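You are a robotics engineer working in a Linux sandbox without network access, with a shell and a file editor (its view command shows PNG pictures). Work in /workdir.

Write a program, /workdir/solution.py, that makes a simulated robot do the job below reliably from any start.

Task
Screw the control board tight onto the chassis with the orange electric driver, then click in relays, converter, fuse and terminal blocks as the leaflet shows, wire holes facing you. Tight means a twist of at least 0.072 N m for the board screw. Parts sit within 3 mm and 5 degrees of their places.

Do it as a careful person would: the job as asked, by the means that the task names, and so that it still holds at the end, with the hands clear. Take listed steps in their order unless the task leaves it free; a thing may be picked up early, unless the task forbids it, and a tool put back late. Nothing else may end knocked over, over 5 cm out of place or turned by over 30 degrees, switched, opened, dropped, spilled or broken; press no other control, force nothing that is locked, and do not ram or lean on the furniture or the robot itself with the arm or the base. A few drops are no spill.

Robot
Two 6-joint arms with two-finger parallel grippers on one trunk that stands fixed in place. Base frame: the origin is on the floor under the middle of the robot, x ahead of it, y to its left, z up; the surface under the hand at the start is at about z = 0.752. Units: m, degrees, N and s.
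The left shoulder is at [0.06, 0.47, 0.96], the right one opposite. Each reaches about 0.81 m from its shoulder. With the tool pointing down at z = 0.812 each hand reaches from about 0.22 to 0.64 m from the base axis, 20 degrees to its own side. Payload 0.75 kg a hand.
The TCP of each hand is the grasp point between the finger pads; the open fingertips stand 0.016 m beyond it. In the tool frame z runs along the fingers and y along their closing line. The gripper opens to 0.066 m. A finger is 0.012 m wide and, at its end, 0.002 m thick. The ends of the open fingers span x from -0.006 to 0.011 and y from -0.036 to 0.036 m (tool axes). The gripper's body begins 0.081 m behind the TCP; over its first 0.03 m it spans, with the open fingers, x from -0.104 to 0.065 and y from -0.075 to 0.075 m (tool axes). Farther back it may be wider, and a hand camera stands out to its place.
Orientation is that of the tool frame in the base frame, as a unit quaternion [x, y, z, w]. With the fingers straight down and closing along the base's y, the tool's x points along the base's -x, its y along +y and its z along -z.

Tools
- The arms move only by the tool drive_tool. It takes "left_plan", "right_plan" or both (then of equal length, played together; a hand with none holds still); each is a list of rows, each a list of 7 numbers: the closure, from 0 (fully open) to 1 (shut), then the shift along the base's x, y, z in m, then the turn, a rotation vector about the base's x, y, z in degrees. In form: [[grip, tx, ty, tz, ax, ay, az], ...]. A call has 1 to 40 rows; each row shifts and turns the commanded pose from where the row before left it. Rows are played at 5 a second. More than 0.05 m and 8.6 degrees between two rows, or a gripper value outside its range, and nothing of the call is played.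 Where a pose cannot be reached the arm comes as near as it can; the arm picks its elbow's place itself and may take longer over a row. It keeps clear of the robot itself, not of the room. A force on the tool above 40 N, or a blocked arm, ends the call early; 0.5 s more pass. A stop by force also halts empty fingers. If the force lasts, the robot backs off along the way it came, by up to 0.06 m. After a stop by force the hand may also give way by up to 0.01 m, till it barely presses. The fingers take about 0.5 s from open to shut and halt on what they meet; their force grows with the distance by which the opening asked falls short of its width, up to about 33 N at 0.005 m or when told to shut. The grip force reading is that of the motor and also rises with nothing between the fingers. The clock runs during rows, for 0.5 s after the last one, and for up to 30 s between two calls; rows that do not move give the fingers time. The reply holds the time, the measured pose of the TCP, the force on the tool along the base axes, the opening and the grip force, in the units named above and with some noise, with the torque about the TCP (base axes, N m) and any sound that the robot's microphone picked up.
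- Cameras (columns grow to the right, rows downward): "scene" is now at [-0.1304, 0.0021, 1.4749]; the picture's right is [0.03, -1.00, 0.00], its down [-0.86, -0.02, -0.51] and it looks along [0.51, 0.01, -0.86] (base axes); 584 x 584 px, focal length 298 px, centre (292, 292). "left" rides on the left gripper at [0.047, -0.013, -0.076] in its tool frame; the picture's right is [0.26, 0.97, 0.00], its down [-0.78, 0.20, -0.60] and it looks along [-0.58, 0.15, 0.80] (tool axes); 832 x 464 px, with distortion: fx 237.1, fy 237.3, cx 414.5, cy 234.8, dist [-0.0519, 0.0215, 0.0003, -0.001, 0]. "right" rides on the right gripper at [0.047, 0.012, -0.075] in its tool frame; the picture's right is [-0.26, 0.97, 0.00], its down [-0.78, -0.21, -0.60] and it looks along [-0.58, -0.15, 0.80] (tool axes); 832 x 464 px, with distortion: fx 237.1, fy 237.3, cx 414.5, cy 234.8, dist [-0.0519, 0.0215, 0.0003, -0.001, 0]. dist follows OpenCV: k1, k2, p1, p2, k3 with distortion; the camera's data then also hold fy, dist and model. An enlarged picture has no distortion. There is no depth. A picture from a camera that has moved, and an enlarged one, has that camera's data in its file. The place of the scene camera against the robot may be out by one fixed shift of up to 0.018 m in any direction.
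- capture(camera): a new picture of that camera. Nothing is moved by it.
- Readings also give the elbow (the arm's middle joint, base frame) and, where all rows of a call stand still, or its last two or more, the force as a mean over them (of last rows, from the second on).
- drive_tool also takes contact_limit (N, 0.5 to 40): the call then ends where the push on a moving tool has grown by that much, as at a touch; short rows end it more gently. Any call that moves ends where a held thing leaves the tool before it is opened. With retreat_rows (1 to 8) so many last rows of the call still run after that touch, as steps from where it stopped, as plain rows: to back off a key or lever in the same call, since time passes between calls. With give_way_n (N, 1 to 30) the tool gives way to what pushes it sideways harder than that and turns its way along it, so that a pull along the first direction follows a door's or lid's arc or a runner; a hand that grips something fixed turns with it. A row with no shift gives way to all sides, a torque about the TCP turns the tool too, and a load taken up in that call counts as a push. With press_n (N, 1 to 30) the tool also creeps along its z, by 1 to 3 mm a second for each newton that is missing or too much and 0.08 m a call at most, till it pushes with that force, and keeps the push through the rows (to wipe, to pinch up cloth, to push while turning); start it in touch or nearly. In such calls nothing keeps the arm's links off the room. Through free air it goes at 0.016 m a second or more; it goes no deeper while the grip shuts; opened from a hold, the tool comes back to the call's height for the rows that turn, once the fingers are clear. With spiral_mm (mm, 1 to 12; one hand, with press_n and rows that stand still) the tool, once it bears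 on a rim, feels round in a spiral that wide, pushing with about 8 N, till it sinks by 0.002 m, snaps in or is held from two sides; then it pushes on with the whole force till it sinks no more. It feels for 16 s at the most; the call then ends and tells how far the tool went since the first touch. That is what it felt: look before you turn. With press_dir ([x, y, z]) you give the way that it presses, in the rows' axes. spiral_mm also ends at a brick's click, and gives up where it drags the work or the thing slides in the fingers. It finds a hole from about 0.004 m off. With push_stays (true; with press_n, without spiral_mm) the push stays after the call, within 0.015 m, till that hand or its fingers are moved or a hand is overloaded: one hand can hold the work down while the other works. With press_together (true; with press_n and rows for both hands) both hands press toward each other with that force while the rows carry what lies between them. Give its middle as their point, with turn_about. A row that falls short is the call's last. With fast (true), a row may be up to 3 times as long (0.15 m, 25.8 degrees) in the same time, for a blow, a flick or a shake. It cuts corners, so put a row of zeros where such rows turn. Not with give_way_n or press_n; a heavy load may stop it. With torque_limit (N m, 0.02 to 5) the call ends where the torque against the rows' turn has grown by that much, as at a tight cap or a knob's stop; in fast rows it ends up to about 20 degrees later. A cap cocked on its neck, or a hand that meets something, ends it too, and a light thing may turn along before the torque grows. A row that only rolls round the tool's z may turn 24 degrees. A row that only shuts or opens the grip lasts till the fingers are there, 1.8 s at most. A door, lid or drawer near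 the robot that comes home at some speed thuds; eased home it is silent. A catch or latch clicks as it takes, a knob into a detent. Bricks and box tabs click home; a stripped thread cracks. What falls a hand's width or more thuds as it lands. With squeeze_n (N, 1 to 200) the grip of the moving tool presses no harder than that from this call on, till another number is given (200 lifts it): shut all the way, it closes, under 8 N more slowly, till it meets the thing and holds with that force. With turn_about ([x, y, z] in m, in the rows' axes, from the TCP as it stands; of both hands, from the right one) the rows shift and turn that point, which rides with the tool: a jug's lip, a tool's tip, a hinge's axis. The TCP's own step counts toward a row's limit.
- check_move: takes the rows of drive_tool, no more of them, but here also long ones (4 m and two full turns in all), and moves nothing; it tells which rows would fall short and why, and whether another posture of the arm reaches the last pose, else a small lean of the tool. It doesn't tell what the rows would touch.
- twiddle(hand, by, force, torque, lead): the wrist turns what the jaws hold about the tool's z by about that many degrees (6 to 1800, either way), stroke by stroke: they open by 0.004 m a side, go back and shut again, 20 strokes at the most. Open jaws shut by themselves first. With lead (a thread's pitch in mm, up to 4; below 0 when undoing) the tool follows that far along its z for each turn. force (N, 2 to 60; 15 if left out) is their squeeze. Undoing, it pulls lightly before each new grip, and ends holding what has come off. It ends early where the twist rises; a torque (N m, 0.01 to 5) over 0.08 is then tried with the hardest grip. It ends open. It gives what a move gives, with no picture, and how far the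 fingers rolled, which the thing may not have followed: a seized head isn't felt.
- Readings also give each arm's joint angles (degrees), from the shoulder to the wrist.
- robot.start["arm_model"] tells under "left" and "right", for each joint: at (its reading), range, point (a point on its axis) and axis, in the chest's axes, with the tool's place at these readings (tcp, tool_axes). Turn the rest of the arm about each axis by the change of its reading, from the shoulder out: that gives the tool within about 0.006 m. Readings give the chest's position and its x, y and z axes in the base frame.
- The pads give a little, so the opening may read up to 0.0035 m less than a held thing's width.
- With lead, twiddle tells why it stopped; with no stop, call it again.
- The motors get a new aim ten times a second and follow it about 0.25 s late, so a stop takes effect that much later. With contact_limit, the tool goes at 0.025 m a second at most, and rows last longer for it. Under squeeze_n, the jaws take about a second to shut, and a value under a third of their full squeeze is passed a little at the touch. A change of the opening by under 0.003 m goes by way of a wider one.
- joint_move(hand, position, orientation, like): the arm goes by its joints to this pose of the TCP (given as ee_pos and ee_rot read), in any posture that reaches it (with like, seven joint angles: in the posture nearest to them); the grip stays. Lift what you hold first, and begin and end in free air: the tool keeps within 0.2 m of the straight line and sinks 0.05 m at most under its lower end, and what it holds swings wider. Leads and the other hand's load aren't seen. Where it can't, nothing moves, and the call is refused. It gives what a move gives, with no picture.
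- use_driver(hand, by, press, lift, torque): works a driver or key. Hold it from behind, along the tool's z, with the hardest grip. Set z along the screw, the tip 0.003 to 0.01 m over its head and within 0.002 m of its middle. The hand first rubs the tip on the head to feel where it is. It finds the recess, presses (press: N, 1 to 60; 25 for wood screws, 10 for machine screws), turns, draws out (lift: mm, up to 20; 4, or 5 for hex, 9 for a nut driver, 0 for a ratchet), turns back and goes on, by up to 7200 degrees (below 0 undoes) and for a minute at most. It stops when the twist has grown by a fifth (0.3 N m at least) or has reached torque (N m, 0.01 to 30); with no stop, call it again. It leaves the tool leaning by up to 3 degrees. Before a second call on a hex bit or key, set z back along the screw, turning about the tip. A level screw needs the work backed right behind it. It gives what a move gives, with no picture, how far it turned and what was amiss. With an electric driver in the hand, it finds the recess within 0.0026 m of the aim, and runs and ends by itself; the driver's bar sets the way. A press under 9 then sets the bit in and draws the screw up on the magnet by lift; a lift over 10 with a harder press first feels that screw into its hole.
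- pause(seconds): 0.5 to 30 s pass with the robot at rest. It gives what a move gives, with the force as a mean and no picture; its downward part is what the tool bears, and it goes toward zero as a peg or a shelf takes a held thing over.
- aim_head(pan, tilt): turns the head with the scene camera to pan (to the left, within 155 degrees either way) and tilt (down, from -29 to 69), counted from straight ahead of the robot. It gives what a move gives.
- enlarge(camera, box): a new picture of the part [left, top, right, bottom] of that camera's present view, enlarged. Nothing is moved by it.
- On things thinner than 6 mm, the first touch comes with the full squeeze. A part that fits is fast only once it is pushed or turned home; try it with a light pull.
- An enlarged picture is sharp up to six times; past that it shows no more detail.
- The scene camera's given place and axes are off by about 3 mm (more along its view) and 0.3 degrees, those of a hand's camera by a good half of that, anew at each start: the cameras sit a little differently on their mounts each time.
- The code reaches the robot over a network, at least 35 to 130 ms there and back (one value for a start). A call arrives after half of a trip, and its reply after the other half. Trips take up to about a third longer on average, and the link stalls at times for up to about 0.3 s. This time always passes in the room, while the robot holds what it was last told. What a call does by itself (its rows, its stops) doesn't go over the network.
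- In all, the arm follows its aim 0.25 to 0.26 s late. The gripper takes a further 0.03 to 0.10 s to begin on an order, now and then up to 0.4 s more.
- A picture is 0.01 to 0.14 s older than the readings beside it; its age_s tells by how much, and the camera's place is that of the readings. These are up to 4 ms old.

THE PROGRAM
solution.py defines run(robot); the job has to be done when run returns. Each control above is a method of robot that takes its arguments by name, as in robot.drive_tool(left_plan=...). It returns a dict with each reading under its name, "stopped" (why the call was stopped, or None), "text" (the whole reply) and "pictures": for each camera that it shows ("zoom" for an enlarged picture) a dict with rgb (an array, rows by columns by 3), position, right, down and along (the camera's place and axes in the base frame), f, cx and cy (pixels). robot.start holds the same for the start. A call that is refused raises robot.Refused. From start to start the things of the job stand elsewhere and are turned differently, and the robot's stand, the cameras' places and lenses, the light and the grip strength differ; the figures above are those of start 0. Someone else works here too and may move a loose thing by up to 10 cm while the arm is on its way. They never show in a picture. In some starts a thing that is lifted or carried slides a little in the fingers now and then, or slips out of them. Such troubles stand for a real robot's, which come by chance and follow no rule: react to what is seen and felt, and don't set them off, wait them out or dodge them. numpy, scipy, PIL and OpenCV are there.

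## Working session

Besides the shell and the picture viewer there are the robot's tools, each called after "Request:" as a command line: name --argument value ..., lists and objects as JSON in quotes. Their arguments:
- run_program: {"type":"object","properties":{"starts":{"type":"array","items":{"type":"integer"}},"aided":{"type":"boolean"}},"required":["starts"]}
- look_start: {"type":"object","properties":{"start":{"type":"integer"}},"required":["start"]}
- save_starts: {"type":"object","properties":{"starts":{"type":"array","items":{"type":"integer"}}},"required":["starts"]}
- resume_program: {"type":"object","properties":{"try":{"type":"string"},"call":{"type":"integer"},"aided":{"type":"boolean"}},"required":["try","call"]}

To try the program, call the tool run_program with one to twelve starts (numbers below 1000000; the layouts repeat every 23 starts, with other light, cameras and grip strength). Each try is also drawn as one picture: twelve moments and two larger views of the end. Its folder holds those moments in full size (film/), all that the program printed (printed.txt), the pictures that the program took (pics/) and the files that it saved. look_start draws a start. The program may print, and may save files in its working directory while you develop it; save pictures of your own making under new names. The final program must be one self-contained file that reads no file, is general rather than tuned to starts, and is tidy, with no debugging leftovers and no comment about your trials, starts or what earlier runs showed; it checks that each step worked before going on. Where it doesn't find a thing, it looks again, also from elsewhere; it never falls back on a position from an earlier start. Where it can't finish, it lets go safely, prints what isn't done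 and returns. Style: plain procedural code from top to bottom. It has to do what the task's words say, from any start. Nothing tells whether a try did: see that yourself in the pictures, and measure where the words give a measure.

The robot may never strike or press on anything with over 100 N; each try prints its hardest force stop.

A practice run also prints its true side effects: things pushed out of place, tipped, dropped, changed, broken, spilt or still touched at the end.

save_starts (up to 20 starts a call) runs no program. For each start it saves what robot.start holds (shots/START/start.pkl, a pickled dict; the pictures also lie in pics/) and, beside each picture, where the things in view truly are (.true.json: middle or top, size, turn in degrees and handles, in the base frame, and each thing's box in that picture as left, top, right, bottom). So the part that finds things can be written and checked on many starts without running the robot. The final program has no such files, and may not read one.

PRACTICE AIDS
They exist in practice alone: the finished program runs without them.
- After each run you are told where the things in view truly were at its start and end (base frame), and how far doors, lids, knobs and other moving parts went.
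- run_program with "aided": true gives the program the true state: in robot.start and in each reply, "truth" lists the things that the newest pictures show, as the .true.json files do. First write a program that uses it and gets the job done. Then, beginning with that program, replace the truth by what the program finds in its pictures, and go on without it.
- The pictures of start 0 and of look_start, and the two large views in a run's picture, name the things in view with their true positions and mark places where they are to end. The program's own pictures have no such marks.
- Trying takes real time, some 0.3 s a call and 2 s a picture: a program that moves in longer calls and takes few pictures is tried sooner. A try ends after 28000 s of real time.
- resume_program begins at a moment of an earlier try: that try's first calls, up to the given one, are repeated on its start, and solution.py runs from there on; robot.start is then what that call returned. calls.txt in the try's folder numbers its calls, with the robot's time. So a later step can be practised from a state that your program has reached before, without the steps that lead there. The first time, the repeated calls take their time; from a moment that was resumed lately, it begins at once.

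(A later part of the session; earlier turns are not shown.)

```bash
cd /workdir && cp dev/good_038.py solution.py && cat src/g_find.py
```

```text
# ------------------------------------------------------------------ finding things

def new_thing(kind, frame=None, model=None):
    return {"kind": kind, "frame": frame, "model": model or MODELS[kind], "seat": None, "home": None, "tight": False,
            "marks": np.zeros(2), "tried": [], "shaken": False, "faint": False}


def things_of(job, kind):
    return [thing for thing in job["things"] if thing["kind"] == kind]


def middle_of(thing):
    return carry(thing["frame"], thing["model"]["middle"])


def lose(job, thing, point):
    """Note that a thing has gone astray near this point."""
    thing.update(frame=None, seat=None, shaken=True)
    job["lost at"][thing["kind"]] = point


def forget(job, thing):
    """Give up a thing's place; one that has been given up twice is passed over in later pictures."""
    job["misses"].append((thing["kind"], middle_of(thing)))
    thing["frame"] = None


def bench_tiles(view):
    """Rows of boxes that cover the bench in the scene camera's view."""
    whole = len(view["free"])
    pixels = np.clip(project(view, [[0.2, 0.72, MAT], [0.2, -0.72, MAT], [0.95, 0, MAT + 0.28]]), 0, whole)
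    side = round(whole * view["f"] / 1400)
    counts = np.minimum(np.ceil(np.ptp(pixels, axis=0) / side), whole // side).astype(int)
    left, top = np.clip((pixels.min(0) + pixels.max(0) - counts * side) // 2, 0, whole - counts * side).astype(int)
    return [[[x, y, x + side, y + side] for x in range(left, left + counts[0] * side, side)]
            for y in range(top, top + counts[1] * side, side)]


def bench_picture(job):
    """The whole bench, put together from enlarged pictures that are evened out by a wide one."""
    wide = job["robot"].capture(camera="scene")["pictures"]["scene"]["rgb"]
    shots = [[job["robot"].enlarge(camera="scene", box=box)["pictures"]["zoom"] for box in row] for row in job["tiles"]]
    rgb = np.vstack([np.hstack([shot["rgb"] * np.float32(wide[y0:y1, x0:x1].mean((0, 1)) / shot["rgb"].mean((0, 1)))
                                for shot, (x0, y0, x1, y1) in zip(*row)]) for row in zip(shots, job["tiles"])])
    if job["gains"] is None:
        job["gains"] = mat_gains(rgb)
    return as_picture(dict(shots[0][0], rgb=rgb), job["scene"]["frame"], job["gains"])


def cut_out(picture, points, most):
    """The part of a picture round the points, reduced to so many pixels a side at most."""
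    whole = np.array(picture["free"].shape[::-1])
    pixels = project(picture, points)
    low = np.clip(pixels.min(0) - 16, 0, whole - 32).astype(int)
    high = np.clip(pixels.max(0) + 16, low + 32, whole).astype(int)
    step = int((high - low).max() // most) + 1
    size = np.maximum((high - low) // step, 1)
    part = slice(low[1], low[1] + size[1] * step), slice(low[0], low[0] + size[0] * step)
    return {"frame": picture["frame"], "f": picture["f"] / step, "centre": (picture["centre"] + 0.5 - low) / step - 0.5,
            **{key: cv2.resize(picture[key][part], size, interpolation=cv2.INTER_AREA) for key in ("rgb", "free")}}


def looks(tones, colour):
    """Where no other colour fits much better than this one."""
    best = np.min([colour_distance(tones, other) for other in COLOURS if other != "metal"], 0)
    return colour_distance(tones, colour) < np.minimum(1.3 * best + 0.05, 0.6)


def bench_grid(step, height):
    x, y = np.meshgrid(np.arange(0.2, 1.0, step), np.arange(-0.74, 0.74, step), indexing="ij")
    return np.stack([x, y, np.full_like(x, height)], -1)


def on_map(cells, points):
    """What a map of the bench, in cells of 4 mm, holds at these points."""
    return sample(cells, (np.asarray(points)[..., 1::-1] - [-0.74, 0.2]) / (4 * MM))


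def unexplained(job, picture, but, on_work):
    """Where the picture shows none of the known things but trays; or, with on_work, where it shows their plates."""
    taken, work = np.zeros((2, *picture["free"].shape), np.uint8)
    for thing in standing(job, but):
        boxes = solids_of([thing])
        if thing["kind"] in ("chassis", "board", "board rest", "screw plate"):
            paint(work, picture, np.vstack([corners(box) for box in boxes]), 1)
            boxes = boxes[1:]
        for box in [] if thing["kind"] == "bench" or "tray" in thing["kind"] else boxes:
            paint(taken, picture, around(corners(box), 2.5 * MM), 1)
    return picture["free"] * ((work == on_work) & (taken == 0))


def patches(rgb, colour, size):
    """Where a picture has this colour. Bare metal of this size (pixels) is told by being brighter than what is round
    it or, seen from close by, paler."""
    if colour != "metal":
        return looks(tone(rgb), colour)
    backdrop = cv2.medianBlur(np.clip(rgb, 0, 255).astype(np.uint8), min(int(size * 0.7), 60) * 2 + 3)
    tint, tint_round = (norm(tone(each)[..., 1:]) for each in (rgb, backdrop))
    paler = (tint < 0.7 * tint_round - 0.04) & (size > 36)
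    return ((rgb[..., 0] > 1.15 * backdrop[..., 0] + 9) | paler) & (tint < 0.28)


def glitter(picture, size):
    """Where the picture is mottled, as on the thread and the facets of a screw of this size (pixels)."""
    shades = cv2.GaussianBlur(tone(picture["rgb"])[..., 0], (0, 0), 0.6)
    return cv2.cornerMinEigenVal(shades, int(np.clip(size / 6, 4, 14))) > 0.0025


def likely_spots(job, picture, model, but=(), on_work=False):
    """Places on the bench where the picture has a patch of the model's colour and size, the clearest first."""
    cells = 12
    grid = bench_grid(model["size"] / cells, MAT + model["rests"][0][1] * MM)
    pixels = project(picture, grid)
    patch = np.float32(patches(sample(picture["rgb"], pixels), model["colour"], cells))
    if model["colour"] == "metal":
        size = 0.8 * model["size"] * picture["f"] / (picture["frame"][2, 3] - MAT)
        patch = (patch if on_work else 0.6 * patch + 0.4) * sample(np.float32(glitter(picture, size)), pixels)
    patch *= sample(unexplained(job, picture, but, on_work), pixels) > 250
    patch *= on_map(job["bench"], on_level(picture, pixels, MAT))
    near, far = (cv2.GaussianBlur(patch, (0, 0), cells * k, borderType=cv2.BORDER_CONSTANT) for k in (0.36, 1))
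    response = near - far * model["small"]
    peaks = (response == cv2.dilate(response, np.ones((7, 7)))) & (response > 0.025)
    peaks &= grid[..., 0] < (0.85 if model["small"] else 1)
    return grid[peaks][np.argsort(-response[peaks])]


def resting_place(job, picture, spot, height):
    """Where the ray to the spot first comes to this height over the mat or something flat on it."""
    pixel, best = project(picture, spot), None
    for centre, half in solids_of(standing(job)):
        point = on_level(picture, pixel, centre[2, 3] + half[2] + height)
        flat = centre[2, 2] > 0.99 and half[:2].min() > 0.019
        if flat and np.all(np.abs(carry(inverse(centre), point))[:2] < half[:2] - 5 * MM):
            best = point if best is None or point[2] > best[2] else best
    return spot if best is None else best


def filling(picture, model, frame, blockers):
    """How much more of a small thing's outline is filled with its colour, or glitters, than of a band round it."""
    size = model["size"] * picture["f"] / carry(inverse(picture["frame"]), frame[:3, 3])[2]
    if "signs" not in picture:
        coloured = patches(picture["rgb"], model["colour"], size)
        mottled = glitter(picture, size) if model["colour"] == "metal" else coloured
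        picture["signs"] = np.dstack([mottled * (0.5 + 0.5 * coloured), mottled & coloured])
    inside, band = np.zeros((2, *picture["free"].shape), np.uint8)
    for box in placed(model["solids"], frame):
        paint(inside, picture, corners(box), 1)
        paint(band, picture, corners((box[0], box[1] + 5 * MM)), 1)
    for box in placed(model["solids"], frame):
        paint(band, picture, corners((box[0], box[1] + 1.5 * MM)), 0)
    shares = []
    for mask in (inside, band):
        rows, columns = np.nonzero(mask & picture["free"])
        some = np.c_[columns, rows][::len(rows) // 300 + 1]
        eye = picture["frame"][:3, 3]
        some = some[~hidden(eye, eye + rays(picture, some) * (norm(frame[:3, 3] - eye) - model["size"]), blockers)]
        shares.append(picture["signs"][some[:, 1], some[:, 0]].sum(0) / max(len(some), 1))
    return np.max(shares[0] - 2 * shares[1])


def rough_frames(job, picture, model, spot, blockers):
    """The few ways of lying near the spot that suit the picture best."""
    size = model["size"]
    blur = max(1.2, round(size / 14 * picture["f"] / carry(inverse(picture["frame"]), spot)[2], 1))
    steps = sorted(range(-6, 7), key=abs)
    offsets = np.array([pose((x * size / 14, y * size / 14, 0)) for x in steps for y in steps])
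    starts = []
    for rotation, height, period in model["rests"]:
        level = on_level(picture, project(picture, spot), MAT + height * MM)
        middle = resting_place(job, picture, spot, height * MM) if model["small"] else level
        ranked = []
        for yaw in range(0, period, 12):
            frames = offsets @ upright(middle, wrap(yaw, period)) @ pose(rotation=rotation) @ pose(-model["middle"])
            scores = rank_frames(picture, model, frames, blur, blockers)
            ranked.append((scores.max(), frames[scores.argmax()]))
        starts += sorted(ranked, key=lambda entry: -entry[0])[:period // 90 + 2]
    least = max(0.1, 0.6 * max(score for score, _ in starts))
    return [fit([picture], model, frame, spread((size * 100, size * 100, 0.05), (0.3, 0.3, 10)),
                (round(2 * blur) + 1, 4, 3), blockers, carry(frame, model["middle"]))["frame"]
            for score, frame in starts if score > least]


def close_views(pictures, model, spot):
    return [cut_out(picture, around(spot, model["radius"] + model["size"] / 2), 260 if model["small"] else 900)
            for picture in pictures]


def judge(views, model, frame, blockers):
    """Fit the model to the first view. Its merit tells how well all the views bear it out: about 1 or more if the
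    thing is there."""
    small, raised_up = model["small"], model["colour"] in ("steel", "board", "orange") and not model["small"]
    sigma = spread(5, (1.5, 1.5, 8)) if raised_up else spread((2, 2, 0.05), (0.2, 0.2, 8))
    fits = []
    for view in views:
        start = fits[0]["frame"] if fits else frame
        found = fit([view], model, start, sigma, (6, 4, 3) if small and not fits else (10, 7, 5, 4, 3), blockers,
                    carry(start, model["middle"]))
        extra = filling(view, model, found["frame"], blockers) if small else 0.35
        extra += 0.1 * (model["colour"] == "metal") + 0.12 * (small and lean_of(start) < 45)
        fits.append(dict(found, merit=found["hits"] / (found["shown"] + 6) + extra))
    weights = [min(each["shown"], 20) + 1 for each in fits]
    return dict(fits[0], merit=np.average([each["merit"] for each in fits], weights=weights))


def match_near(job, pictures, model, spot, blockers):
    """The best fit of the model near the spot in the first picture, however it lies; the others are witnesses."""
    rough = cut_out(pictures[0], around(spot, model["radius"] + model["size"] / 2), 110 if model["small"] else 260)
    views = close_views(pictures, model, spot)
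    fits = [judge(views, model, frame, blockers) for frame in rough_frames(job, rough, model, spot, blockers)]
    return max(fits, key=lambda found: found["merit"], default={"merit": 0})


def read_print(picture, kind, face):
    """How clearly the print on a part's top, which lies at this frame, reads from the front (1) or from behind (-1)."""
    text, width, shade = PRINTS[kind]
    ink = cv2.putText(np.zeros((120, 400), np.uint8), text, (20, 90), cv2.FONT_HERSHEY_SIMPLEX, 2.5, 255, 9)
    left, top, wide, high = cv2.boundingRect(ink)
    ink = cv2.resize(ink[top:top + high, left:left + wide], (round(4 * width), 23), interpolation=cv2.INTER_AREA)
    ink = cv2.GaussianBlur(np.pad(np.float32(ink) * shade, 2), (0, 0), 1)
    reach = 0.425 * PARTS[kind][1][1]
    points = [[mm(x, y, 0) for y in np.arange(reach, -reach, -0.25)] for x in np.arange(6, -6, -0.25)]
    shades = tone(sample(picture["rgb"], project(picture, carry(face, points))))[..., 0]
    front, behind = (cv2.matchTemplate(shades, each, cv2.TM_CCOEFF_NORMED).max() for each in (ink, ink[::-1, ::-1]))
    note("print", kind, front, behind)  # DEV
    return np.clip((front - behind) / 0.15, -1, 1) if max(front, behind) > 0.55 else 0.0


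def read_marks(job, picture, thing):
    """Tell a part's top by its print or screws, and its front by that print or by its wire holes; turn its frame to
    suit. thing["marks"] sums up how clearly the front and the top have been seen."""
    (centre, half), = solids_of([thing])
    eye, blockers = picture["frame"][:3, 3], blockers_for(job, [thing])
    grid = np.stack(np.meshgrid(*[np.linspace(-0.7, 0.7, 15)] * 2), -1).reshape(-1, 2)
    for i, (axis, marked) in enumerate(((0, -1), (2, 1))):
        side = np.sign((eye - centre[:3, 3]) @ centre[:3, axis])
        points = carry(centre, np.insert(grid, axis, side, 1) * half)
        facing = unit(eye - points.mean(0)) @ centre[:3, axis] * side
        pixels = project(picture, points)
        shown = (sample(picture["free"], pixels) > 250) & ~hidden(eye, points, blockers)
        if facing > 0.25 and shown.mean() > 0.7 and (axis == 2 or thing["kind"] not in PRINTS):
            shades = tone(sample(picture["rgb"], pixels[shown]))[:, 0]
            plane = np.c_[grid[shown], np.ones(shown.sum())]
            busy = np.ptp(np.percentile(shades - plane @ np.linalg.lstsq(plane, shades, rcond=None)[0], [4, 96]))
            note("marks", thing["kind"], axis, side, facing, busy)  # DEV
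            thing["marks"][i] += side * marked * np.clip((busy - 0.3) / 0.15, -1, 1) * min(2 * facing, 1)
            if thing["kind"] in PRINTS:
                reading = read_print(picture, thing["kind"], centre @ pose(Z * half[2] * side, turn(X, 90 - 90 * side)))
                thing["marks"] += reading, side * abs(reading)
    for mark, axis in zip(thing["marks"], (Z, X)):
        if mark < 0:
            thing["frame"] = nudged(thing["frame"], np.r_[0 * Z, thing["frame"][:3, :3] @ axis * np.pi], centre[:3, 3])
    thing["marks"] = np.abs(thing["marks"])


def find_kind(job, picture, kind, most, near=None):
    """Fits of up to so many things of this kind that the picture shows and that aren't known yet: on the mat and the
    trays or, near a given point, on the work itself."""
    model, blockers, fits, chosen = MODELS[kind], blockers_for(job), [], []
    misses = [point for other, point in job["misses"] if other == kind]
    known = [point for point in misses if (norm(misses - point) < 0.012).sum() > 1]
    known += [middle_of(thing) for thing in standing(job) if thing["model"].get("colour") == model["colour"]]
    spots = likely_spots(job, picture, model, on_work=near is not None)
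    if kind == "screw plate":
        spots = [spot for spot in spots if gap(spot[None], obstacles_for(job, but=things_of(job, "bench"))) > 0.008]
    for spot in [spot for spot in spots if near is None or norm((spot - near)[:2]) < 0.16][:5 + 13 * model["small"]]:
        found = match_near(job, [picture], model, spot, blockers)
        note("  try", kind, spot, found.get("hits"), found.get("share"), found["merit"])  # DEV
        if found["merit"] > (0.85 if near is None else 1.05) and found["hits"] > (7 if near is None else 11):
            fits.append(found)
        chosen, taken = [], list(known)
        for found in sorted(fits, key=lambda each: -each["merit"]):
            middle = carry(found["frame"], model["middle"])
            alone = all(norm(middle - point) > 0.55 * model["size"] for point in taken)
            if len(chosen) < most and alone and on_map(job["bench"], middle):
                chosen.append(found)
                taken.append(middle)
        if len(chosen) == most and chosen[-1]["merit"] > 1.2 and near is None:
            break
    for found in chosen:  # DEV
        note("found", kind, carry(found["frame"], model["middle"]) * 1000, yaw_of(found["frame"]), lean_of(found["frame"]), found["hits"], found["share"], found["merit"])  # DEV
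    return chosen


def find_in_sockets(job, picture, kind):
    """Fits of parts of this kind that stand in those of their sockets that should be empty."""
    model, blockers, fits = MODELS[kind], blockers_for(job), []
    known = [middle_of(thing) for thing in standing(job) if thing["kind"] == kind]
    for frame in [on_board(job, x, y, SOCKET_FLOOR + 2) for other, x, y in SOCKETS if other == kind]:
        middle = carry(frame, model["middle"])
        if all(norm(middle - point) > 0.02 for point in known):
            views = close_views([picture], model, middle)
            start = search(views, model, frame, spread((1, 1, 2.5), 2), blockers, middle)
            fits.append(judge(views, model, start["frame"], blockers))
            note("socket", kind, fits[-1]["hits"], fits[-1]["share"], fits[-1]["merit"], twist_between(frame, fits[-1]["frame"], middle) / spread(1, 1))  # DEV
    return [found for found in fits if found["merit"] * found["share"] > 0.97]


def find_missing(job, picture, kinds=MODELS):
    """Look in the picture for each thing whose place isn't known."""
    for kind in kinds:
        missing = [thing for thing in things_of(job, kind) if thing["frame"] is None]
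        fits = find_in_sockets(job, picture, kind) if missing and kind in job["lost at"] else []
        if len(fits) < len(missing):
            fits += find_kind(job, picture, kind, len(missing) - len(fits))
        if len(fits) < len(missing) and kind in job["lost at"]:
            fits += find_kind(job, picture, kind, 1, job["lost at"][kind])
        for thing, found in zip(missing, fits):
            frame = found["frame"]
            faint = thing["model"]["small"] and (found["merit"] < 1.1 or lean_of(frame) > 45)
            thing.update(frame=frame, marks=np.zeros(2), faint=faint)
            holder, rest = things_of(job, "holder")[0], things_of(job, "board rest")[0]
            if kind in PARTS:
                read_marks(job, picture, thing)
            elif kind == "chassis":
                level_scene(job, picture, thing)
            elif kind == "board" and thing["home"] is None and rest["frame"] is None:
                rest["frame"] = upright([*frame[:2, 3], MAT], yaw_of(frame))
            elif kind == "driver" and holder["frame"] is not None and (inverse(holder["frame"]) @ frame)[1, 3] < 0:
                holder["frame"] = holder["frame"] @ upright(0 * Z, 180 * (thing["home"] is None))


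def level_scene(job, picture, chassis):
    """The chassis lies level on the mat: that tells how the scene camera truly sits."""
    level = upright([*chassis["frame"][:2, 3], MAT + 12 * MM], wrap(yaw_of(chassis["frame"]), 180))
    seen = chassis["frame"] @ upright(0 * Z, 180 * round((yaw_of(level) - yaw_of(chassis["frame"])) / 180))
    picture["frame"] = job["scene"]["frame"] = level @ inverse(seen) @ picture["frame"]
    chassis["frame"] = level


def map_mat(job, picture):
    """Note where the mat is bare and how far it reaches, in cells of 4 mm."""
    tones = tone(sample(picture["rgb"], project(picture, bench_grid(4 * MM, MAT))))
    job["bare"] = np.uint8(colour_distance(tones, "mat") < 0.17)
    labels = cv2.connectedComponents(cv2.morphologyEx(job["bare"], cv2.MORPH_OPEN, np.ones((11, 11))))[1]
    areas = np.bincount(labels[labels > 0], minlength=1)
    mat = np.uint8(areas[labels] >= 0.15 * areas.max())
    job["bench"] = cv2.fillConvexPoly(np.zeros_like(mat), cv2.convexHull(cv2.findNonZero(mat)), 1)


def take_stock(job, picture):
    """Check in a picture of the whole bench that the loose things are still in their places, and find the rest."""
    map_mat(job, picture)
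    doubtful = []
    for thing in standing(job):
        if thing["kind"] not in ("bench", "chassis") and not thing["seat"]:
            model, blockers = thing["model"], blockers_for(job, [thing])
            found = judge(close_views([picture], model, middle_of(thing)), model, thing["frame"], blockers)
            note("stock", thing["kind"], found["hits"], found["shown"], found["merit"])  # DEV
            if found["merit"] < 0.85 and found["shown"] > (12 if model["small"] else 60):
                doubtful.append((thing, thing["frame"]))
    for thing, _ in doubtful:
        thing["frame"] = None
    find_missing(job, picture)
    for thing, frame in doubtful:
        if thing["frame"] is None and thing["kind"] not in HANDLED:
            thing["frame"] = frame


def survey(job):
    for arm in job["arms"]:
        if not arm["load"]:
            park(job, arm)
    picture = bench_picture(job)
    for arm in job["arms"]:
        mask_arm(picture, arm)
    take_stock(job, picture)
    sketch_all(job, picture)  # DEV


def loose_things(job, kind):
    return [thing for thing in standing(job) if thing["kind"] == kind and not thing["seat"]]


def sure_things(job, kind):
    """The loose things of this kind, after a close look at those that were made out only faintly."""
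    for thing in loose_things(job, kind):
        try:
            if thing["faint"]:
                thing["faint"] = False
                inspect(job, thing)
        except Trouble:
            if thing["frame"] is not None:
                raise
    return loose_things(job, kind)


def look_about(job, kind, count):
    """Look with the hands' cameras till so many loose things of this kind are known: where one was lost or else behind
    the chassis, then all over the bench."""
    first = job["lost at"].get(kind, middle_of(things_of(job, "chassis")[0]) + X * 0.13) * [1, 1, 0] + Z * MAT
    points = [np.array([x, y * side, MAT]) for side in (-1, 1) for x, y in (
        (0.4, 0.08), (0.58, 0.08), (0.76, 0.1), (0.76, 0.35), (0.55, 0.33), (0.34, 0.3), (0.38, 0.56), (0.65, 0.58))]
    for point in [first] + sorted(points, key=lambda point: norm(point - first)):
        arm = job["arms"][int(point[1] < 0)]
        q = viewpoint(job, arm, point, 0.25, (75, 62, 50, 40)) if len(sure_things(job, kind)) < count else None
        if q is not None:
            travel(job, arm, q)
            sight(job, arm)
            find_missing(job, hand_picture(job, arm, around(point, 0.15)), [kind])


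def hunt(job, kind):
    """Find a loose thing of this kind."""
    survey(job)
    look_about(job, kind, 1)
    if not sure_things(job, kind):
        job["misses"] = []
        raise Trouble("no " + kind + " is to be seen")
```

```bash
cd /workdir && cat src/h_plan.py && sed -n 308,326p src/f_move.py && sed -n 1,56p src/i_hand.py
```

```text
# ------------------------------------------------------------------ choosing grips

PAD = mm(3.4, 0, 11)        # where the pads bear on a thing, in the tool frame
OUT_OF_REACH = 100.0


def grip_frame(point, spin, pitch):
    return pose(point, turn(Z, spin) @ turn(Y, 180 - pitch)) @ pose(-PAD)


def lowest_point(model, frame):
    return min(corners(box)[:, 2].min() for box in placed(model["solids"], frame))


def from_above(hand):
    """Whether the fingers point down well enough, and close about level."""
    return hand[2, 2] < -0.48 and abs(hand[2, 1]) < 0.2


def ground_under(job, thing):
    """The height of what a thing lies on."""
    point = middle_of(thing)
    return max([MAT] + [centre[2, 3] + half[2] for centre, half in solids_of(standing(job, [thing]))
                        if centre[2, 3] + half[2] < point[2] + 3 * MM
                        and np.all(np.abs(carry(inverse(centre), point))[:2] < half[:2])])


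def grips_for(kind, frame, ground=MAT):
    """The ways to hold a thing that lies at frame: the tool frame in the thing's frame, and the width held."""
    spins, pitches = range(0, 360, 90), np.arange(-180, 180, 7.5)
    if kind == "driver":
        grips = [(grip_frame(mm(0, 0, height), spin, pitch), 0.042)
                 for height in (135, 165, 195) for spin in spins for pitch in (45, 55, 65, 75, 85, 95)]
        return [grip for grip in grips if lean_of(frame) < 20 or from_above(frame @ grip[0])]
    if kind == "board":
        point, widths, pitches = mm(-2, 0, 19), (34.4, 27), np.arange(-57, 58, 3)
    elif kind == "screw":
        point, widths, spins = mm(0, 0, 17.3), (9, 9), range(0, 360, 30)
    else:
        _, size, socket = PARTS[kind]
        point, widths = mm(0, 0, min(max(socket + 9, size[2] - 12), size[2] - 3.5)), (size[1], size[0])
    tips, grips = finger_outline(0, [0]).reshape(-1, 3), []
    for spin in spins:
        for pitch in pitches:
            grip = grip_frame(point if abs(pitch) < 70 or kind == "screw" else MODELS[kind]["middle"], spin, pitch)
            if from_above(frame @ grip):
                rise = max(ground + 1.2 * MM - carry(frame @ grip, tips)[:, 2].min(), 0)
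                grips.append((shifted(grip, frame[2, :3] * rise), widths[spin % 180 == 90] * MM))
    return grips


def skew_grips(thing):
    """Grips near the top of a small thing from any side, for one that is hard to reach: the fingers turn it as they
    close, or hold it askew."""
    frame, screw = thing["frame"], thing["kind"] == "screw"
    points = corners(solids_of([thing])[0])
    top = carry(frame, mm(0, 0, 20.6)) if screw else np.r_[points.mean(0)[:2], points[:, 2].max() - 4 * MM]
    level = frame[:2, np.abs(frame[2, :3]).argmin()]
    grips = []
    for spin in np.arange(0, 360, 10) + np.degrees(np.arctan2(level[1], level[0])):
        width = 9 * MM if screw else np.ptp(points @ turn(Z, spin)[:, 1])
        grips += [(inverse(frame) @ grip_frame(top, spin, pitch), width) for pitch in (0, 15, *range(27, 61, 3))]
    return [] if screw and lean_of(frame) > 25 else grips


def skew_of(kind, grip):
    """By how many degrees a grip misses being square to a part's faces."""
    return np.degrees(np.arccos(min(np.abs(grip[:3, 1]).max(), 1))) if kind in PARTS else 0


def opening_for(width, wide=True):
    """How far the fingers open to take a thing of that width, or to leave it in a narrow place."""
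    return min(width + (0.024 if width > 0.041 else 0.012 if wide else 0.005), 0.066)


def backed_off(kind, hand, share=1.0):
    """Where the hand waits before it grips, and after it has let go."""
    return shifted(hand, share * (-0.07 * hand[:3, 2] if kind == "driver" else 0.055 * unit(Z - hand[:3, 2])))


def strain(q):
    """How poorly an arm works in a posture: stretched out, folded up, the wrist straight or wound up."""
    beyond = np.maximum([(q[1] - 64) / 4, (60 - q[2]) / 22, (q[2] - 140) / 15, (30 - abs(q[4])) / 10], 0)
    return beyond @ beyond + (q[3] / 110) ** 4 + (q[5] / 160) ** 4


def crowding(hand):
    """How much a hand at this frame crowds the robot's own body, which the arm won't do."""
    axis = hand[:3, 3] - np.outer(np.linspace(0, HAND, 9), hand[:3, 2])
    return max((0.06 - norm(np.maximum(axis[:, ::2] - [DECK_FRONT, DECK_TOP], 0)).min()) / 0.006, 0) ** 2


def room_for(job, thing, extra=()):
    """What effort() needs to know, and its memory."""
    return {"kind": thing["kind"], "obstacles": packed(solids_of(standing(job, [thing])) + list(extra)), "known": {}}


def effort(room, arm, hand, opening):
    """How hard it is for the arm to work with its hand at this frame."""
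    key = arm["name"], opening, (hand.round(4) + 0.0).tobytes()
    if key not in room["known"]:
        room["known"][key] = OUT_OF_REACH
        postures = [joints_for(arm, hand, spare=1)]
        for frame in (backed_off(room["kind"], hand), shifted(hand, Z * (0.08 if room["kind"] == "driver" else 0.04))):
            postures.append(None if postures[-1] is None else joints_for(arm, frame, postures[0], 0.3))
        if postures[-1] is not None and np.ptp(postures, axis=0).max() < 50:
            shape = hand_shape(arm, opening)
            free = min(clearance(arm, q, shape, room["obstacles"]) - spare for q, spare in zip(postures, mm(0, 6)))
            if free > 0.5 * MM:
                narrow = max(1.5 - free / (4 * MM), 0) ** 2 + crowding(hand)
                heavy = max(3 - strength_left(arm, postures[0], WEIGHTS.get(room["kind"], 0)) / 0.03, 0) ** 2
                farther = joints_for(arm, shifted(hand, 4 * MM * unit(hand[:3, 3] - arm["shoulder"])), postures[0], 1)
                room["known"][key] = strain(postures[0]) + narrow + heavy + 2 * (farther is None) + 1 + hand[2, 2]
    return room["known"][key]


def best_seat(room, arm, grip, width, seats):
    """The effort of the easiest of these frames for a thing held by this grip, and that frame."""
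    efforts = [effort(room, arm, seat @ grip, opening_for(width, False)) for seat in seats]
    return min(efforts), seats[np.argmin(efforts)]


def ways_to_take(job, thing, extra=()):
    """Each arm and grip that can take the thing as it lies, the easiest first."""
    kind, frame, small, ways = thing["kind"], thing["frame"], thing["model"]["small"], []
    room = room_for(job, thing, [*extra, *([] if small else solids_of([thing]))])
    square, skew = grips_for(kind, frame, ground_under(job, thing)), skew_grips(thing) if small else []
    for grips, wide, drawback in ((square, True, 0), (skew, True, 2), (square, False, 2), (skew, False, 3.5)):
        for grip, width in [] if any(way["cost"] < drawback + 1 for way in ways) else grips:
            for arm in job["arms"]:
                cost = effort(room, arm, frame @ grip, opening_for(width, wide))
                if cost < OUT_OF_REACH:
                    failures = sum(norm(twist_between(frame @ grip, tried)[3:]) < 0.45 for tried in thing["tried"])
                    ways.append({"cost": cost + drawback + skew_of(kind, grip) / 15 + failures, "thing": thing,
                                 "arm": arm, "grip": grip, "width": width, "wide": wide, "stop": None})
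    return sorted(ways, key=lambda way: way["cost"])


def cheapest(ways, onward, limit=OUT_OF_REACH):
    """The way for which its own cost and onward(way) are least together, or None; ways are sorted by cost."""
    best = None
    for way in ways:
        if way["cost"] >= limit:
            break
        cost = way["cost"] + onward(way)
        if cost < limit:
            best, limit = dict(way, cost=cost), cost
    return best


def free_spots(job):
    """A few bare places on the mat that both hands reach as well as may be."""
    grid = bench_grid(4 * MM, MAT)
    free = cv2.distanceTransform(job["bare"] * job["bench"], cv2.DIST_L2, 5) * 4 * MM
    for thing in standing(job):
        if thing["kind"] in HANDLED and thing["model"]["small"]:
            free = np.minimum(free, norm((grid - middle_of(thing))[..., :2]) - thing["model"]["radius"])
    far = np.max([norm((grid - arm["shoulder"])[..., :2]) for arm in job["arms"]], 0)
    far += 3 * np.maximum(DECK_FRONT + 0.14 - grid[..., 0], 0)
    drawback, spots = np.where(free > 0.03, far - 3 * np.minimum(free, 0.05), np.inf), []
    while len(spots) < 7 and drawback.min() < np.inf:
        spots.append(grid.reshape(-1, 3)[drawback.argmin()])
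        drawback[norm(grid - spots[-1]) < 0.07] = np.inf
    return spots


def stops_for(job, thing):
    """Frames on the bare mat at which a small thing can be put down for a while: one list for each side that it can
    lie on, upright first."""
    if thing["kind"] == "screw":
        sides = [np.eye(3)] + [thing["frame"][:3, :3]] * int(lean_of(thing["frame"]) > 45)
    else:
        sides = [np.eye(3), *(turn(axis, 90) for axis in (X, -X, Y, -Y)), turn(X, 180)]
    stops, spots = [], free_spots(job)
    for side in sides:
        lying = pose(rotation=side) @ pose(-thing["model"]["middle"])
        lying = shifted(lying, -Z * lowest_point(thing["model"], lying))
        stops.append([upright(spot, yaw) @ lying for spot in spots for yaw in range(0, 360, 30)])
    return stops


def plan_with_stop(job, room, ways, seats):
    """The best way to put a thing down so that a new grip, or the other hand, takes it nearer to its seat."""
    thing, best = ways[0]["thing"], None
    for stops in filter(None, stops_for(job, thing)):
        finishes = [{"cost": best_seat(room, arm, grip, width, seats)[0], "arm": arm, "grip": grip, "width": width}
                    for grip, width in grips_for(thing["kind"], stops[0]) for arm in job["arms"]]
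        finishes.sort(key=lambda way: way["cost"])
        able = [way for way in ways if from_above(stops[0] @ way["grip"])]
        for stop in stops if able else ():
            def there(way):
                return effort(room, way["arm"], shifted(stop, Z * 0.003) @ way["grip"], opening_for(way["width"]))

            finish = cheapest(finishes, there, best["cost"] if best else 20)
            change = norm(twist_between(thing["frame"], stop))
            onward = finish["cost"] if finish else 26 + lean_of(stop) / 15 - 2 * change
            way = cheapest(able, there, (best["cost"] if best else OUT_OF_REACH) - onward)
            best = dict(way, cost=way["cost"] + onward, stop=stop) if way else best
        if best and best["cost"] < 20:
            break
    return best


def plan_fetch(job, choices, seats):
    """The best of the ways, which come as one list for each thing, to get a thing to one of the seats; it may have
    to be put down on the way; None if there is none. A skew grip is planned no further than the taking."""
    plans, choices = [], sorted(filter(None, choices), key=lambda ways: ways[0]["cost"])
    for ways in choices:
        room = room_for(job, ways[0]["thing"])
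        square = [way for way in ways if skew_of(room["kind"], way["grip"]) < 6]
        plans.append(cheapest(square, lambda way: best_seat(room, way["arm"], way["grip"], way["width"], seats)[0]))
        plans += [dict(way, cost=way["cost"] + 6) for way in ways[:1]
                  if skew_of(room["kind"], way["grip"]) >= 6 and not way["arm"]["load"]]
    if choices and not any(plan and plan["cost"] < 7 for plan in plans):
        ways = [way for way in choices[0] if skew_of(room["kind"], way["grip"]) < 6 or way["arm"]["load"]]
        plans.append(plan_with_stop(job, room_for(job, choices[0][0]["thing"]), ways, seats) if ways else None)
    best = min(filter(None, plans), key=lambda plan: plan["cost"] + 3 * (plan["stop"] is not None), default=None)
    if best: note("plan", best["thing"]["kind"], middle_of(best["thing"]), best["arm"]["name"], "cost", best["cost"], "pitch", 180 - lean_of(best["thing"]["frame"] @ best["grip"]), "width", best["width"], "skew", skew_of(best["thing"]["kind"], best["grip"]), "stop", None if best["stop"] is None else (best["stop"][:3, 3], lean_of(best["stop"])))  # DEV
    return best
    local = carry(inverse(camera), points)
    framed = np.all(np.abs(local[:, :2]) < local[:, 2:] * [0.8, 0.6]) and local[:, 2].max() < 0.42
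    return framed and not hidden(camera[:3, 3], points, blockers + placed(finger_solids(0.066), hand)).any()


def viewpoint(job, arm, point, reach, slopes, spins=(0, 25, -25, 50, -50), suits=None):
    """A posture in which the camera has the point between the open fingers, looking down by one of the slopes."""
    shape, obstacles = hand_shape(arm, 0.066), obstacles_for(job, arm)
    eye = arm["mount"][:3, 3]
    for slope in slopes:
        for spin in spins:
            for distance in (reach, 1.3 * reach):
                frame = pointing(arm, point, 66 - slope, spin) @ pose(-eye - unit(Z * 0.03 - eye) * distance)
                q = joints_for(arm, frame, spare=1)
                if q is not None and abs(q[4]) > 12 and clearance(arm, q, shape, obstacles) > 0.028:
                    if suits is None or suits(q):
                        return q
    return None


# ------------------------------------------------------------------ taking and putting

def look_closely(job, arm, thing):
    """Find a thing anew from the hand's camera; returns the picture."""
    model, spot, blockers = thing["model"], middle_of(thing), blockers_for(job, [thing])
    room = around(spot, model["radius"] + 0.015)
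    pictures = [hand_picture(job, arm, room), scene_picture(job, room)]
    start = search(pictures[:1], model, thing["frame"], spread((3, 3, 1), (0.5, 0.5, 3)), blockers, spot)
    best = judge(close_views(pictures, model, spot), model, start["frame"], blockers)
    note("close", thing["kind"], best["hits"], best["shown"], best["merit"], twist_between(thing["frame"], best["frame"], spot) / spread(1, 1))  # DEV
    if model["small"] and best["merit"] < 1.3:
        spots = [other for other in likely_spots(job, pictures[0], model, [thing]) if norm(other - spot) < 0.035]
        for other in [spot] + spots[:2]:
            found = match_near(job, pictures, model, other, blockers)
            note("  other", found["merit"], found["merit"] and twist_between(thing["frame"], found["frame"], spot) / spread(1, 1))  # DEV
            if found["merit"] > best["merit"] + 0.12:
                best, thing["marks"] = found, np.zeros(2)
    for picture in pictures: sketch(job, picture, model, best["frame"], blockers)  # DEV
    if best["merit"] < 0.8:
        forget(job, thing)
        raise Trouble("the " + thing["kind"] + " isn't where it was seen")
    thing["frame"] = best["frame"]
    for picture in pictures if thing["kind"] in PARTS else ():
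        read_marks(job, picture, thing)
    return pictures[0]


def inspect(job, thing):
    """Go and look at a thing from close by."""
    middle, blockers = middle_of(thing), blockers_for(job, [thing])
    for arm in sorted(job["arms"], key=lambda arm: norm(arm["shoulder"] - middle)):
        q = viewpoint(job, arm, middle, 0.18, (62, 75, 50, 40),
                      suits=lambda q: sees(arm, q, around(middle + Z * 0.008, 0.002), blockers))
        if q is not None:
            travel(job, arm, q)
            sight(job, arm)
            look_closely(job, arm, thing)
            return


def find_front(job, thing):
    """Look at a terminal block's long sides till it is clear which one has the wire holes."""
    middle, blockers = middle_of(thing), blockers_for(job, [thing])
    for arm in sorted(job["arms"], key=lambda arm: norm(arm["shoulder"] - middle)):
        for front in (thing["frame"][:3, 0], -thing["frame"][:3, 0]):
            def suits(q):
                eye = (hand_frame(arm, q) @ arm["mount"])[:3, 3]
                face = around(middle + front * 0.007, 0.006)
                return unit(eye - middle) @ front > 0.45 and sees(arm, q, face, blockers)

            q = viewpoint(job, arm, middle, 0.18, (40, 52, 30), sorted(range(-135, 136, 15), key=abs), suits)
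            if q is not None and thing["marks"][0] < 0.6:
                travel(job, arm, q)
                look_closely(job, arm, thing)
```

```bash
cd /workdir && cat dev/endscrews.py o.sh sk.py; for s in 144 151 152 154; do echo "== $s"; grep -E "While|found screw|plan screw" runs/037_start$s/out.txt | tail -14 | cut -c1-220; done; sed -n 1,162p src/d_models.py
```

```text
# endscrews.py run... : crops of the last pictures that show each screw
import sys,glob,json,cv2,numpy as np,re
rows=[]
for run in sys.argv[2:]:
    fs=sorted(glob.glob(f'runs/{run}/pics/*_zoom.json'),key=lambda f:int(f.split('/')[-1].split('_')[0]))
    fs=fs[-int(sys.argv[1]):]
    tiles=[]
    for f in fs:
        im=cv2.imread(f[:-5]+'.png'); s=300/max(im.shape[:2]); im=cv2.resize(im,None,fx=s,fy=s,interpolation=cv2.INTER_AREA)
        t=np.zeros((300,300,3),np.uint8); t[:im.shape[0],:im.shape[1]]=im
        cv2.putText(t,f.split('/')[-1][:3],(4,16),0,0.55,(0,255,255),2); tiles.append(t)
    while len(tiles)%6: tiles.append(np.zeros((300,300,3),np.uint8))
    rows+=[np.hstack(tiles[i:i+6]) for i in range(0,len(tiles),6)]
cv2.imwrite('view/a.jpg',np.vstack(rows))
#!/bin/bash
# o.sh run from to [extra exclude]
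grep -v -E "  try |glide miss|^\[[0-9]+\] (pin|stock|marks|sight|saved over${4:+|$4})" runs/$1/out.txt | awk -v a="$2" -v b="$3" '{ if (match($0,/^\[[0-9]+\]/)) n=substr($0,2,RLENGTH-2)+0; if (n>=a && n<=b) print }' | sed -E 's/\[ +/[/g; s/ +/ /g' | cut -c1-200
import sys,glob,cv2,numpy as np
# sk.py run cols scale pat...
exec(open('/workdir/dev/env.py').read())
run,cols,sc=sys.argv[1],int(sys.argv[2]),float(sys.argv[3])
fs=[f for p in sys.argv[4:] for f in sorted(glob.glob('runs/%s/%s*.jpg'%(run,p if p[0].isalpha() else 'sk_'+p.zfill(4))))]
print([f.split('/')[-1][:-4] for f in fs]);show('a',[cv2.imread(f) for f in fs],cols,sc)
== 144
While trying to set a screw at (-63, -100): no hand can get at the screw
[222] found screw [ 535.94 -261.13  748.01] -17.3 82 12 0.8 0.922
[236] found screw [ 628.42 -204.57  744.  ] 172 82 8 1 1.02
While trying to set a screw at (-63, -100): no hand can get at the screw
[245] found screw [568.9  141.95 744.  ] -176 82 11 0.846 0.861
[262] found screw [573.72  26.28 776.34] -174 82 16 0.615 1.21
While trying to set a screw at (-63, -100): no hand can get at the screw
While trying to set a screw at (-63, -100): no screw is to be seen
[351] found screw [568.96 141.83 744.  ] -176 82 12 1 0.965
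[365] found screw [568.82 142.27 744.  ] -176 82 12 0.923 0.906
[372] found screw [574.1   26.94 776.34] -179 82 15 0.577 1.15
While trying to set a screw at (-63, -100): no hand can get at the screw
[399] found screw [574.14  24.87 776.34] 168 82 16 0.667 1.19
While trying to set a screw at (-63, -100): no hand can get at the screw
== 151
[349] found screw [461.65 254.05 752.  ] 0.208 0.003 14 0.778 0.954
[365] found screw [ 387.43 -106.54  744.  ] -179 82 9 0.818 0.886
[378] found screw [535.06 243.99 764.  ] -0.472 0.00118 18 0.562 1.04
[400] found screw [554.7  315.85 748.01] 1.73 82 16 0.889 0.912
[407] found screw [312.27 378.07 752.  ] 0.0846 0.0163 14 0.7 0.925
[423] found screw [472.88 515.69 744.  ] -170 82 11 0.846 0.935
[427] plan screw [0.48 0.52 0.74] left cost 2.32 pitch 44.5 width 0.009 skew 0 stop None
While trying to set a screw at (-63, -100): the fingers didn't close on the screw as they should
[454] plan screw [0.48 0.52 0.75] left cost 3.35 pitch 44.6 width 0.009 skew 0 stop None
While trying to set a screw at (-63, -100): the screw isn't where it was seen
[470] found screw [ 387.55 -106.38  744.  ] 180 82 9 0.818 0.916
[486] found screw [461.69 253.45 752.  ] 0.0148 0.00226 16 0.941 1.1
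[486] plan screw [0.46 0.25 0.75] left cost 0.986 pitch 15 width 0.009 skew 0 stop None
While trying to set a screw at (-63, -100): the screw isn't where it was seen
== 152
While trying to set a screw at (-63, -100): no hand can get at the screw
[257] found screw [ 444.02 -256.72  752.  ] 0.0914 0.00255 9 0.6 0.853
[279] found screw [ 230.45 -282.92  752.  ] -0.0655 0.00463 12 0.522 1.02
While trying to set a screw at (-63, -100): no screw is to be seen
[326] found screw [ 445.93 -478.38  748.  ] 22 82 16 0.8 0.906
[342] found screw [ 625.37 -289.74  744.  ] 126 82 8 0.889 1.21
While trying to set a screw at (-63, -100): no hand can get at the screw
[362] found screw [469.53 401.88 748.  ] -177 82 12 0.75 0.853
[378] found screw [468.41 401.73 748.  ] -168 82 11 0.786 0.954
[385] found screw [ 623.15 -287.18  744.  ] 88.3 82 16 0.593 1.06
While trying to set a screw at (-63, -100): no hand can get at the screw
[406] found screw [ 445.31 -254.8   748.  ] 155 82 13 0.867 0.864
[422] found screw [583.94 285.45 744.  ] 106 82 8 1 0.867
While trying to set a screw at (-63, -100): no screw is to be seen
== 154
[196] plan screw [ 0.48 -0.39  0.76] right cost 0.25 pitch 15 width 0.009 skew 0 stop None
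[229] plan screw [ 0.4  -0.    0.76] right cost 3.03 pitch 29.5 width 0.009 skew 0 stop None
While trying to set a screw at (-63, -100): something is in the way of the right hand
[250] plan screw [ 0.4  -0.    0.76] right cost 3.91 pitch 29.4 width 0.009 skew 0 stop None
While trying to set a screw at (-63, -100): something is in the way of the right hand
[270] plan screw [ 0.4  -0.    0.76] right cost 4.9 pitch 29.2 width 0.009 skew 0 stop None
While trying to set a screw at (-63, -100): something is in the way of the right hand
[291] plan screw [ 0.4  -0.    0.76] right cost 5.93 pitch 28.8 width 0.009 skew 0 stop None
While trying to set a screw at (-63, -100): the screw has left the right hand
[318] found screw [398.38  -1.45 756.  ] -96.2 82 17 0.708 1.26
[322] plan screw [ 0.4  -0.    0.76] right cost 2.95 pitch 0.572 width 0.009 skew 0 stop (array([ 0.32, -0.17,  0.74]), np.float64(81.92824368540481))
While trying to set a screw at (-63, -100): something is in the way of the right hand
[344] plan screw [ 0.4  -0.    0.76] right cost 3.67 pitch 0.386 width 0.009 skew 0 stop (array([ 0.32, -0.19,  0.74]), np.float64(82.11565650356943))
While trying to set a screw at (-63, -100): no hand can get at the screw


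# ------------------------------------------------------------------ what the things look like (sizes in mm)

# Colour under even light, and how much its brightness counts beside its hue.
COLOURS = {"mat": ((95, 130, 168), 0.2), "board": ((28, 130, 58), 0.15), "white": ((230, 228, 226), 0.7),
           "black": ((24, 24, 25), 0.5), "teal": ((72, 117, 108), 0.3), "steel": ((118, 125, 142), 0.3),
           "yellow": ((210, 170, 32), 0.1), "green": ((62, 125, 52), 0.2), "grey": ((112, 114, 120), 0.3),
           "orange": ((190, 85, 26), 0.1), "blue": ((32, 68, 150), 0.2), "red": ((160, 28, 32), 0.1),
           "tray": ((48, 47, 50), 0.4), "pale": ((190, 190, 190), 0.25), "paper": ((212, 209, 205), 0.2),
           "metal": ((150, 150, 152), POLISHED)}
MAT = 0.74
DECK_FRONT, DECK_TOP = 0.195, 0.828     # the plate that carries the arms

# Colour, size and socket height of the parts as they sit on the board: x away from the robot, y to its left.
PARTS = {"blue relay": ("blue", (28, 21, 35), 10), "yellow relay": ("yellow", (28, 21, 35), 10),
         "converter": ("pale", (25, 40, 18), 8), "fuse": ("red", (12, 28, 26), 11),
         "green terminal block": ("green", (14, 40, 22), 9), "grey terminal block": ("grey", (14, 26, 22), 9),
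         "orange terminal block": ("orange", (14, 20, 22), 9)}
# The print on the parts' tops: its letters, their width, and whether they are lighter (1) or darker (-1) than the part.
PRINTS = {"blue relay": ("12V", 13.2, 1), "yellow relay": ("24V", 13.2, -1), "converter": ("DC", 11.2, -1),
          "fuse": ("5 A", 12.5, 1)}
# The leaflet's plan, in its order.
SOCKETS = [("blue relay", 48.3, 56.3), ("yellow relay", 48.3, 19), ("yellow relay", 48.3, -19),
           ("blue relay", 48.3, -56.3), ("converter", -1.8, 58.1), ("fuse", -1.8, -55.3),
           ("green terminal block", -57, 48), ("grey terminal block", -57, -6), ("orange terminal block", -57, -52.2)]
SOCKET_FLOOR = 2.7
SCREW_HOLES = [(63, 100), (-63, 100), (63, -100), (-63, -100)]
PINS = [(18, -100), (18, 100)]
WEIGHTS = {"board": 2.0, "driver": 2.5}
HANDLED = ("board", "driver", "screw", *PARTS)


def mm(*numbers):
    return np.array(numbers, float) * MM


def new_model(edges, solids, colour, middle, size, rests):
    """middle and size tell where the colour is; rests are the ways that it can lie: (turn, height of the middle
    over the ground, degrees round the vertical after which it looks the same)."""
    edges = np.vstack(edges)
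    return {"edges": edges, "solids": solids, "colour": colour, "middle": mm(*middle), "size": size * MM,
            "small": size < 50, "radius": norm(edges[:, AT] - mm(*middle)).max(), "rests": rests}


def board_model():
    edges, solids = [rectangle_edges(0 * Z, mm(150, 220), "board", 40)], [solid(mm(0, 0, -1.6), mm(150, 220, 1.6))]
    for x, y in SCREW_HOLES + PINS:
        edges += [circle_edges(mm(x, y, 0.1), 5.1 * MM, "white", 32),
                  circle_edges(mm(x, y, 0.1), 3 * MM, "white", 24, -1)]
    for kind, x, y in SOCKETS:
        colour, size, height = PARTS[kind]
        size = mm(size[0] + 4.6, size[1] + 4.6, height)
        edges.append(box_edges(mm(x, y, 0), size, colour if "terminal" in kind else "black", (8, 8, 2)))
        solids.append(solid(mm(x, y, 0), size))
    edges.append(rectangle_edges(mm(-2, 0, 28), mm(9.3, 34.4), "yellow", 6))
    solids += [solid(mm(-2, 0, 0), mm(13, 34.4, 28)), solid(mm(-2, 0, 0), mm(27, 24, 22))]
    return new_model(edges, solids, "board", (0, 0, 0), 185, [(np.eye(3), 21.6, 360)])


def chassis_model():
    edges = [box_edges(mm(0, 0, -12), mm(228, 307, 12), "black", (30, 30, 0)),
             rectangle_edges(0 * Z, mm(220.6, 300.4), "teal", 30),
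             box_edges(0 * Z, mm(170, 250, 11.8), "steel", (30, 30, 0))]
    solids = [solid(mm(0, 0, -12), mm(228, 307, 12))]
    for a in (1, -1):
        solids += [solid(mm(a * 83.8, 0, 0), mm(2.4, 250, 11.8)), solid(mm(0, a * 123.8, 0), mm(170, 2.4, 11.8))]
        for b in (1, -1):
            for foot, size in ((mm(a * 91.9, b * 90, 0), mm(11.3, 23.4, 6.6)),
                               (mm(a * 60, b * 131.8, 0), mm(23.4, 11.3, 6.6))):
                edges.append(box_edges(foot, size, "white", (4, 4, 0)))
                solids.append(solid(foot, size))
            solids.append(solid(mm(a * 102, b * 142, 0), mm(8, 8, 2)))
    edges += [circle_edges(mm(x, y, 18.5), 2.16 * MM, "black", 12) for x, y in SCREW_HOLES]
    solids += [solid(mm(x, y, 0), mm(9, 9, 18.3)) for x, y in SCREW_HOLES]
    solids += [solid(mm(x, y, 0), mm(6, 6, 27)) for x, y in PINS]
    return new_model(edges, solids, "steel", (0, 0, 0), 220, [(np.eye(3), 12, 180)])


def box_model(colour, size, topples=False):
    x, y, z = size
    rests = [(np.eye(3), z / 2, 180)] + topples * [(turn(Y, 90), x / 2, 180), (turn(X, 90), y / 2, 180)]
    return new_model([box_edges(0 * Z, mm(*size), colour, 10 if topples else 24, topples)], [solid(0 * Z, mm(*size))],
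                     colour, (0, 0, z / 2), norm(size) * 0.7, rests)


def holder_model():
    """The driver stands in the hole at +y, a hand screwdriver in the other one."""
    model = box_model("black", (70, 190, 70))
    model["solids"].append(solid(mm(0, -43, 0), mm(36, 36, 198)))
    return model


def tray_model(x, y):
    solids = [solid(0 * Z, mm(x, y, 4))]
    for side in (-1, 1):
        solids += [solid(mm(side * (x - 5) / 2, 0, 0), mm(5, y, 8)), solid(mm(0, side * (y - 5) / 2, 0), mm(x, 5, 8))]
    rim = box_edges(mm(0, 0, 4.3), mm(x, y, 4.7), "black", (16, 30, 0))
    return new_model([rim], solids, "tray", (0, 0, 4), (x + y) / 2, [(np.eye(3), 4, 180)])


def rest_model():
    """A plate with two rails, on which the board waits."""
    solids = [solid(0 * Z, mm(121, 161, 3))] + [solid(mm(0, y, 0), mm(118, 12, 20)) for y in (-66, 66)]
    return new_model([box_edges(0 * Z, mm(121, 161, 3), "black", (24, 24, 0))], solids, "black", (0, 0, 3), 140,
                     [(np.eye(3), 3, 180)])


def leaflet_model():
    """A sheet that leans back from its lower edge."""
    up = turn(Y, 30) @ Z
    edges = [rectangle_edges(up * 0.1485 + Z * 0.006, mm(297, 420), "white", 40, axes=(up, Y, np.cross(up, Y)))]
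    solids = [(pose(up * 0.1485 + mm(6, 0, 2), turn(Y, 30)), mm(6, 212, 152)), solid(mm(150, 0, 0), mm(80, 424, 190))]
    return new_model(edges, solids, "paper", (74, 0, 135), 380, [(np.eye(3), 135, 360)])


def screw_model():
    """The tip is the origin."""
    profile = [(0, 0), (2.1, 0), (2.45, 0.5), (2.45, 16), (4.5, 16), (4.5, 18.5), (3.2, 20), (0, 20)]
    solids = [solid(0 * Z, mm(3.4, 3.4, 16)), solid(mm(0, 0, 16), mm(6.4, 6.4, 3))]
    edges = turned_edges(profile, "metal", 30, sides=32)
    edges[norm(edges[:, :2]) < 3 * MM, LIGHT] = THREADED
    return new_model([edges], solids, "metal", (0, 0, 12), 15, [(np.eye(3), 12, 1), (turn(Y, 82), 4, 360)])


def driver_model():
    """The tip of the bit is the origin."""
    handle = [(0, 112), (0.1, 112), (3, 112.8), (5.2, 115), (6, 118), (6, 214), (5.2, 217), (3, 219.2), (0.1, 220),
              (0, 220)]
    bit = [(0, 0), (0.6, 0), (3, 6), (3, 22), (3.5, 22), (3.5, 84)]
    solids = [solid(0 * Z, mm(1, 1, 86)), solid(mm(0, 0, 86), mm(24, 24, 26)),
              solid(mm(-5, 0, 98.0), mm(51.1, 7.7, 8.3)), solid(mm(0, 0, 114), mm(38, 38, 104))]
    edges = [turned_edges(handle, "orange", 36, 15 * MM), turned_edges(bit, "metal", 60),
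             box_edges(mm(-22.0, 0, 98.0), mm(17.1, 7.7, 8.3), "red", 4),
             *(rectangle_edges(way * 21.1 * MM + Z * 0.158, mm(27, 64.5), "black", 10, axes=(X, Z, way))
               for way in (Y, -Y))]
    return new_model(edges, solids, "orange", (0, 0, 166), 75,
                     [(np.eye(3), 172, 360)] + [(turn(axis, 90), 21, 360) for axis in (X, -X, Y, -Y)])


def finger_outline(opening, back):
    """The four long edges of both fingers, at these distances from the tips: [finger, edge, distance, xyz]."""
    tips = np.array([[-1.4, -0.1, 15.7], [8.2, -0.1, 15.7], [-1.4, 2.8, 15.7], [8.2, 2.8, 15.7]]) * MM
    slopes = np.array([[-0.348, 0.095, -1], [0.28, 0.095, -1], [-0.3, 0.403, -1], [0.213, 0.403, -1]])
    finger = tips[:, None] + slopes[:, None] * np.asarray(back)[:, None] + Y * opening / 2
    return np.array([finger, finger * [1, -1, 1]])


def finger_model(opening):
    edges = []
    for finger in finger_outline(opening, mm(0, 32)):
        edges += [line_edge(*finger[0], X, -Z, -Z, "black", 16), line_edge(*finger[3], -X, -Z, -Z, "black", 16),
                  line_edge(finger[0, 0] + X * MM, finger[1, 0] - X * MM, -Z, -Z, -Z, "black", 6)]
    return {"edges": np.vstack(edges)}


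# In the order in which they are looked for.
MODELS = {"chassis": chassis_model(), "holder": holder_model(), "driver": driver_model(), "leaflet": leaflet_model(),
          "board": board_model(), "board rest": rest_model(),
          "terminal tray": tray_model(80.5, 230), "relay tray": tray_model(126, 260),
          "screw plate": box_model("grey", (40, 130, 12)),
          **{kind: box_model(*PARTS[kind][:2], True) for kind in PARTS}, "screw": screw_model()}
```

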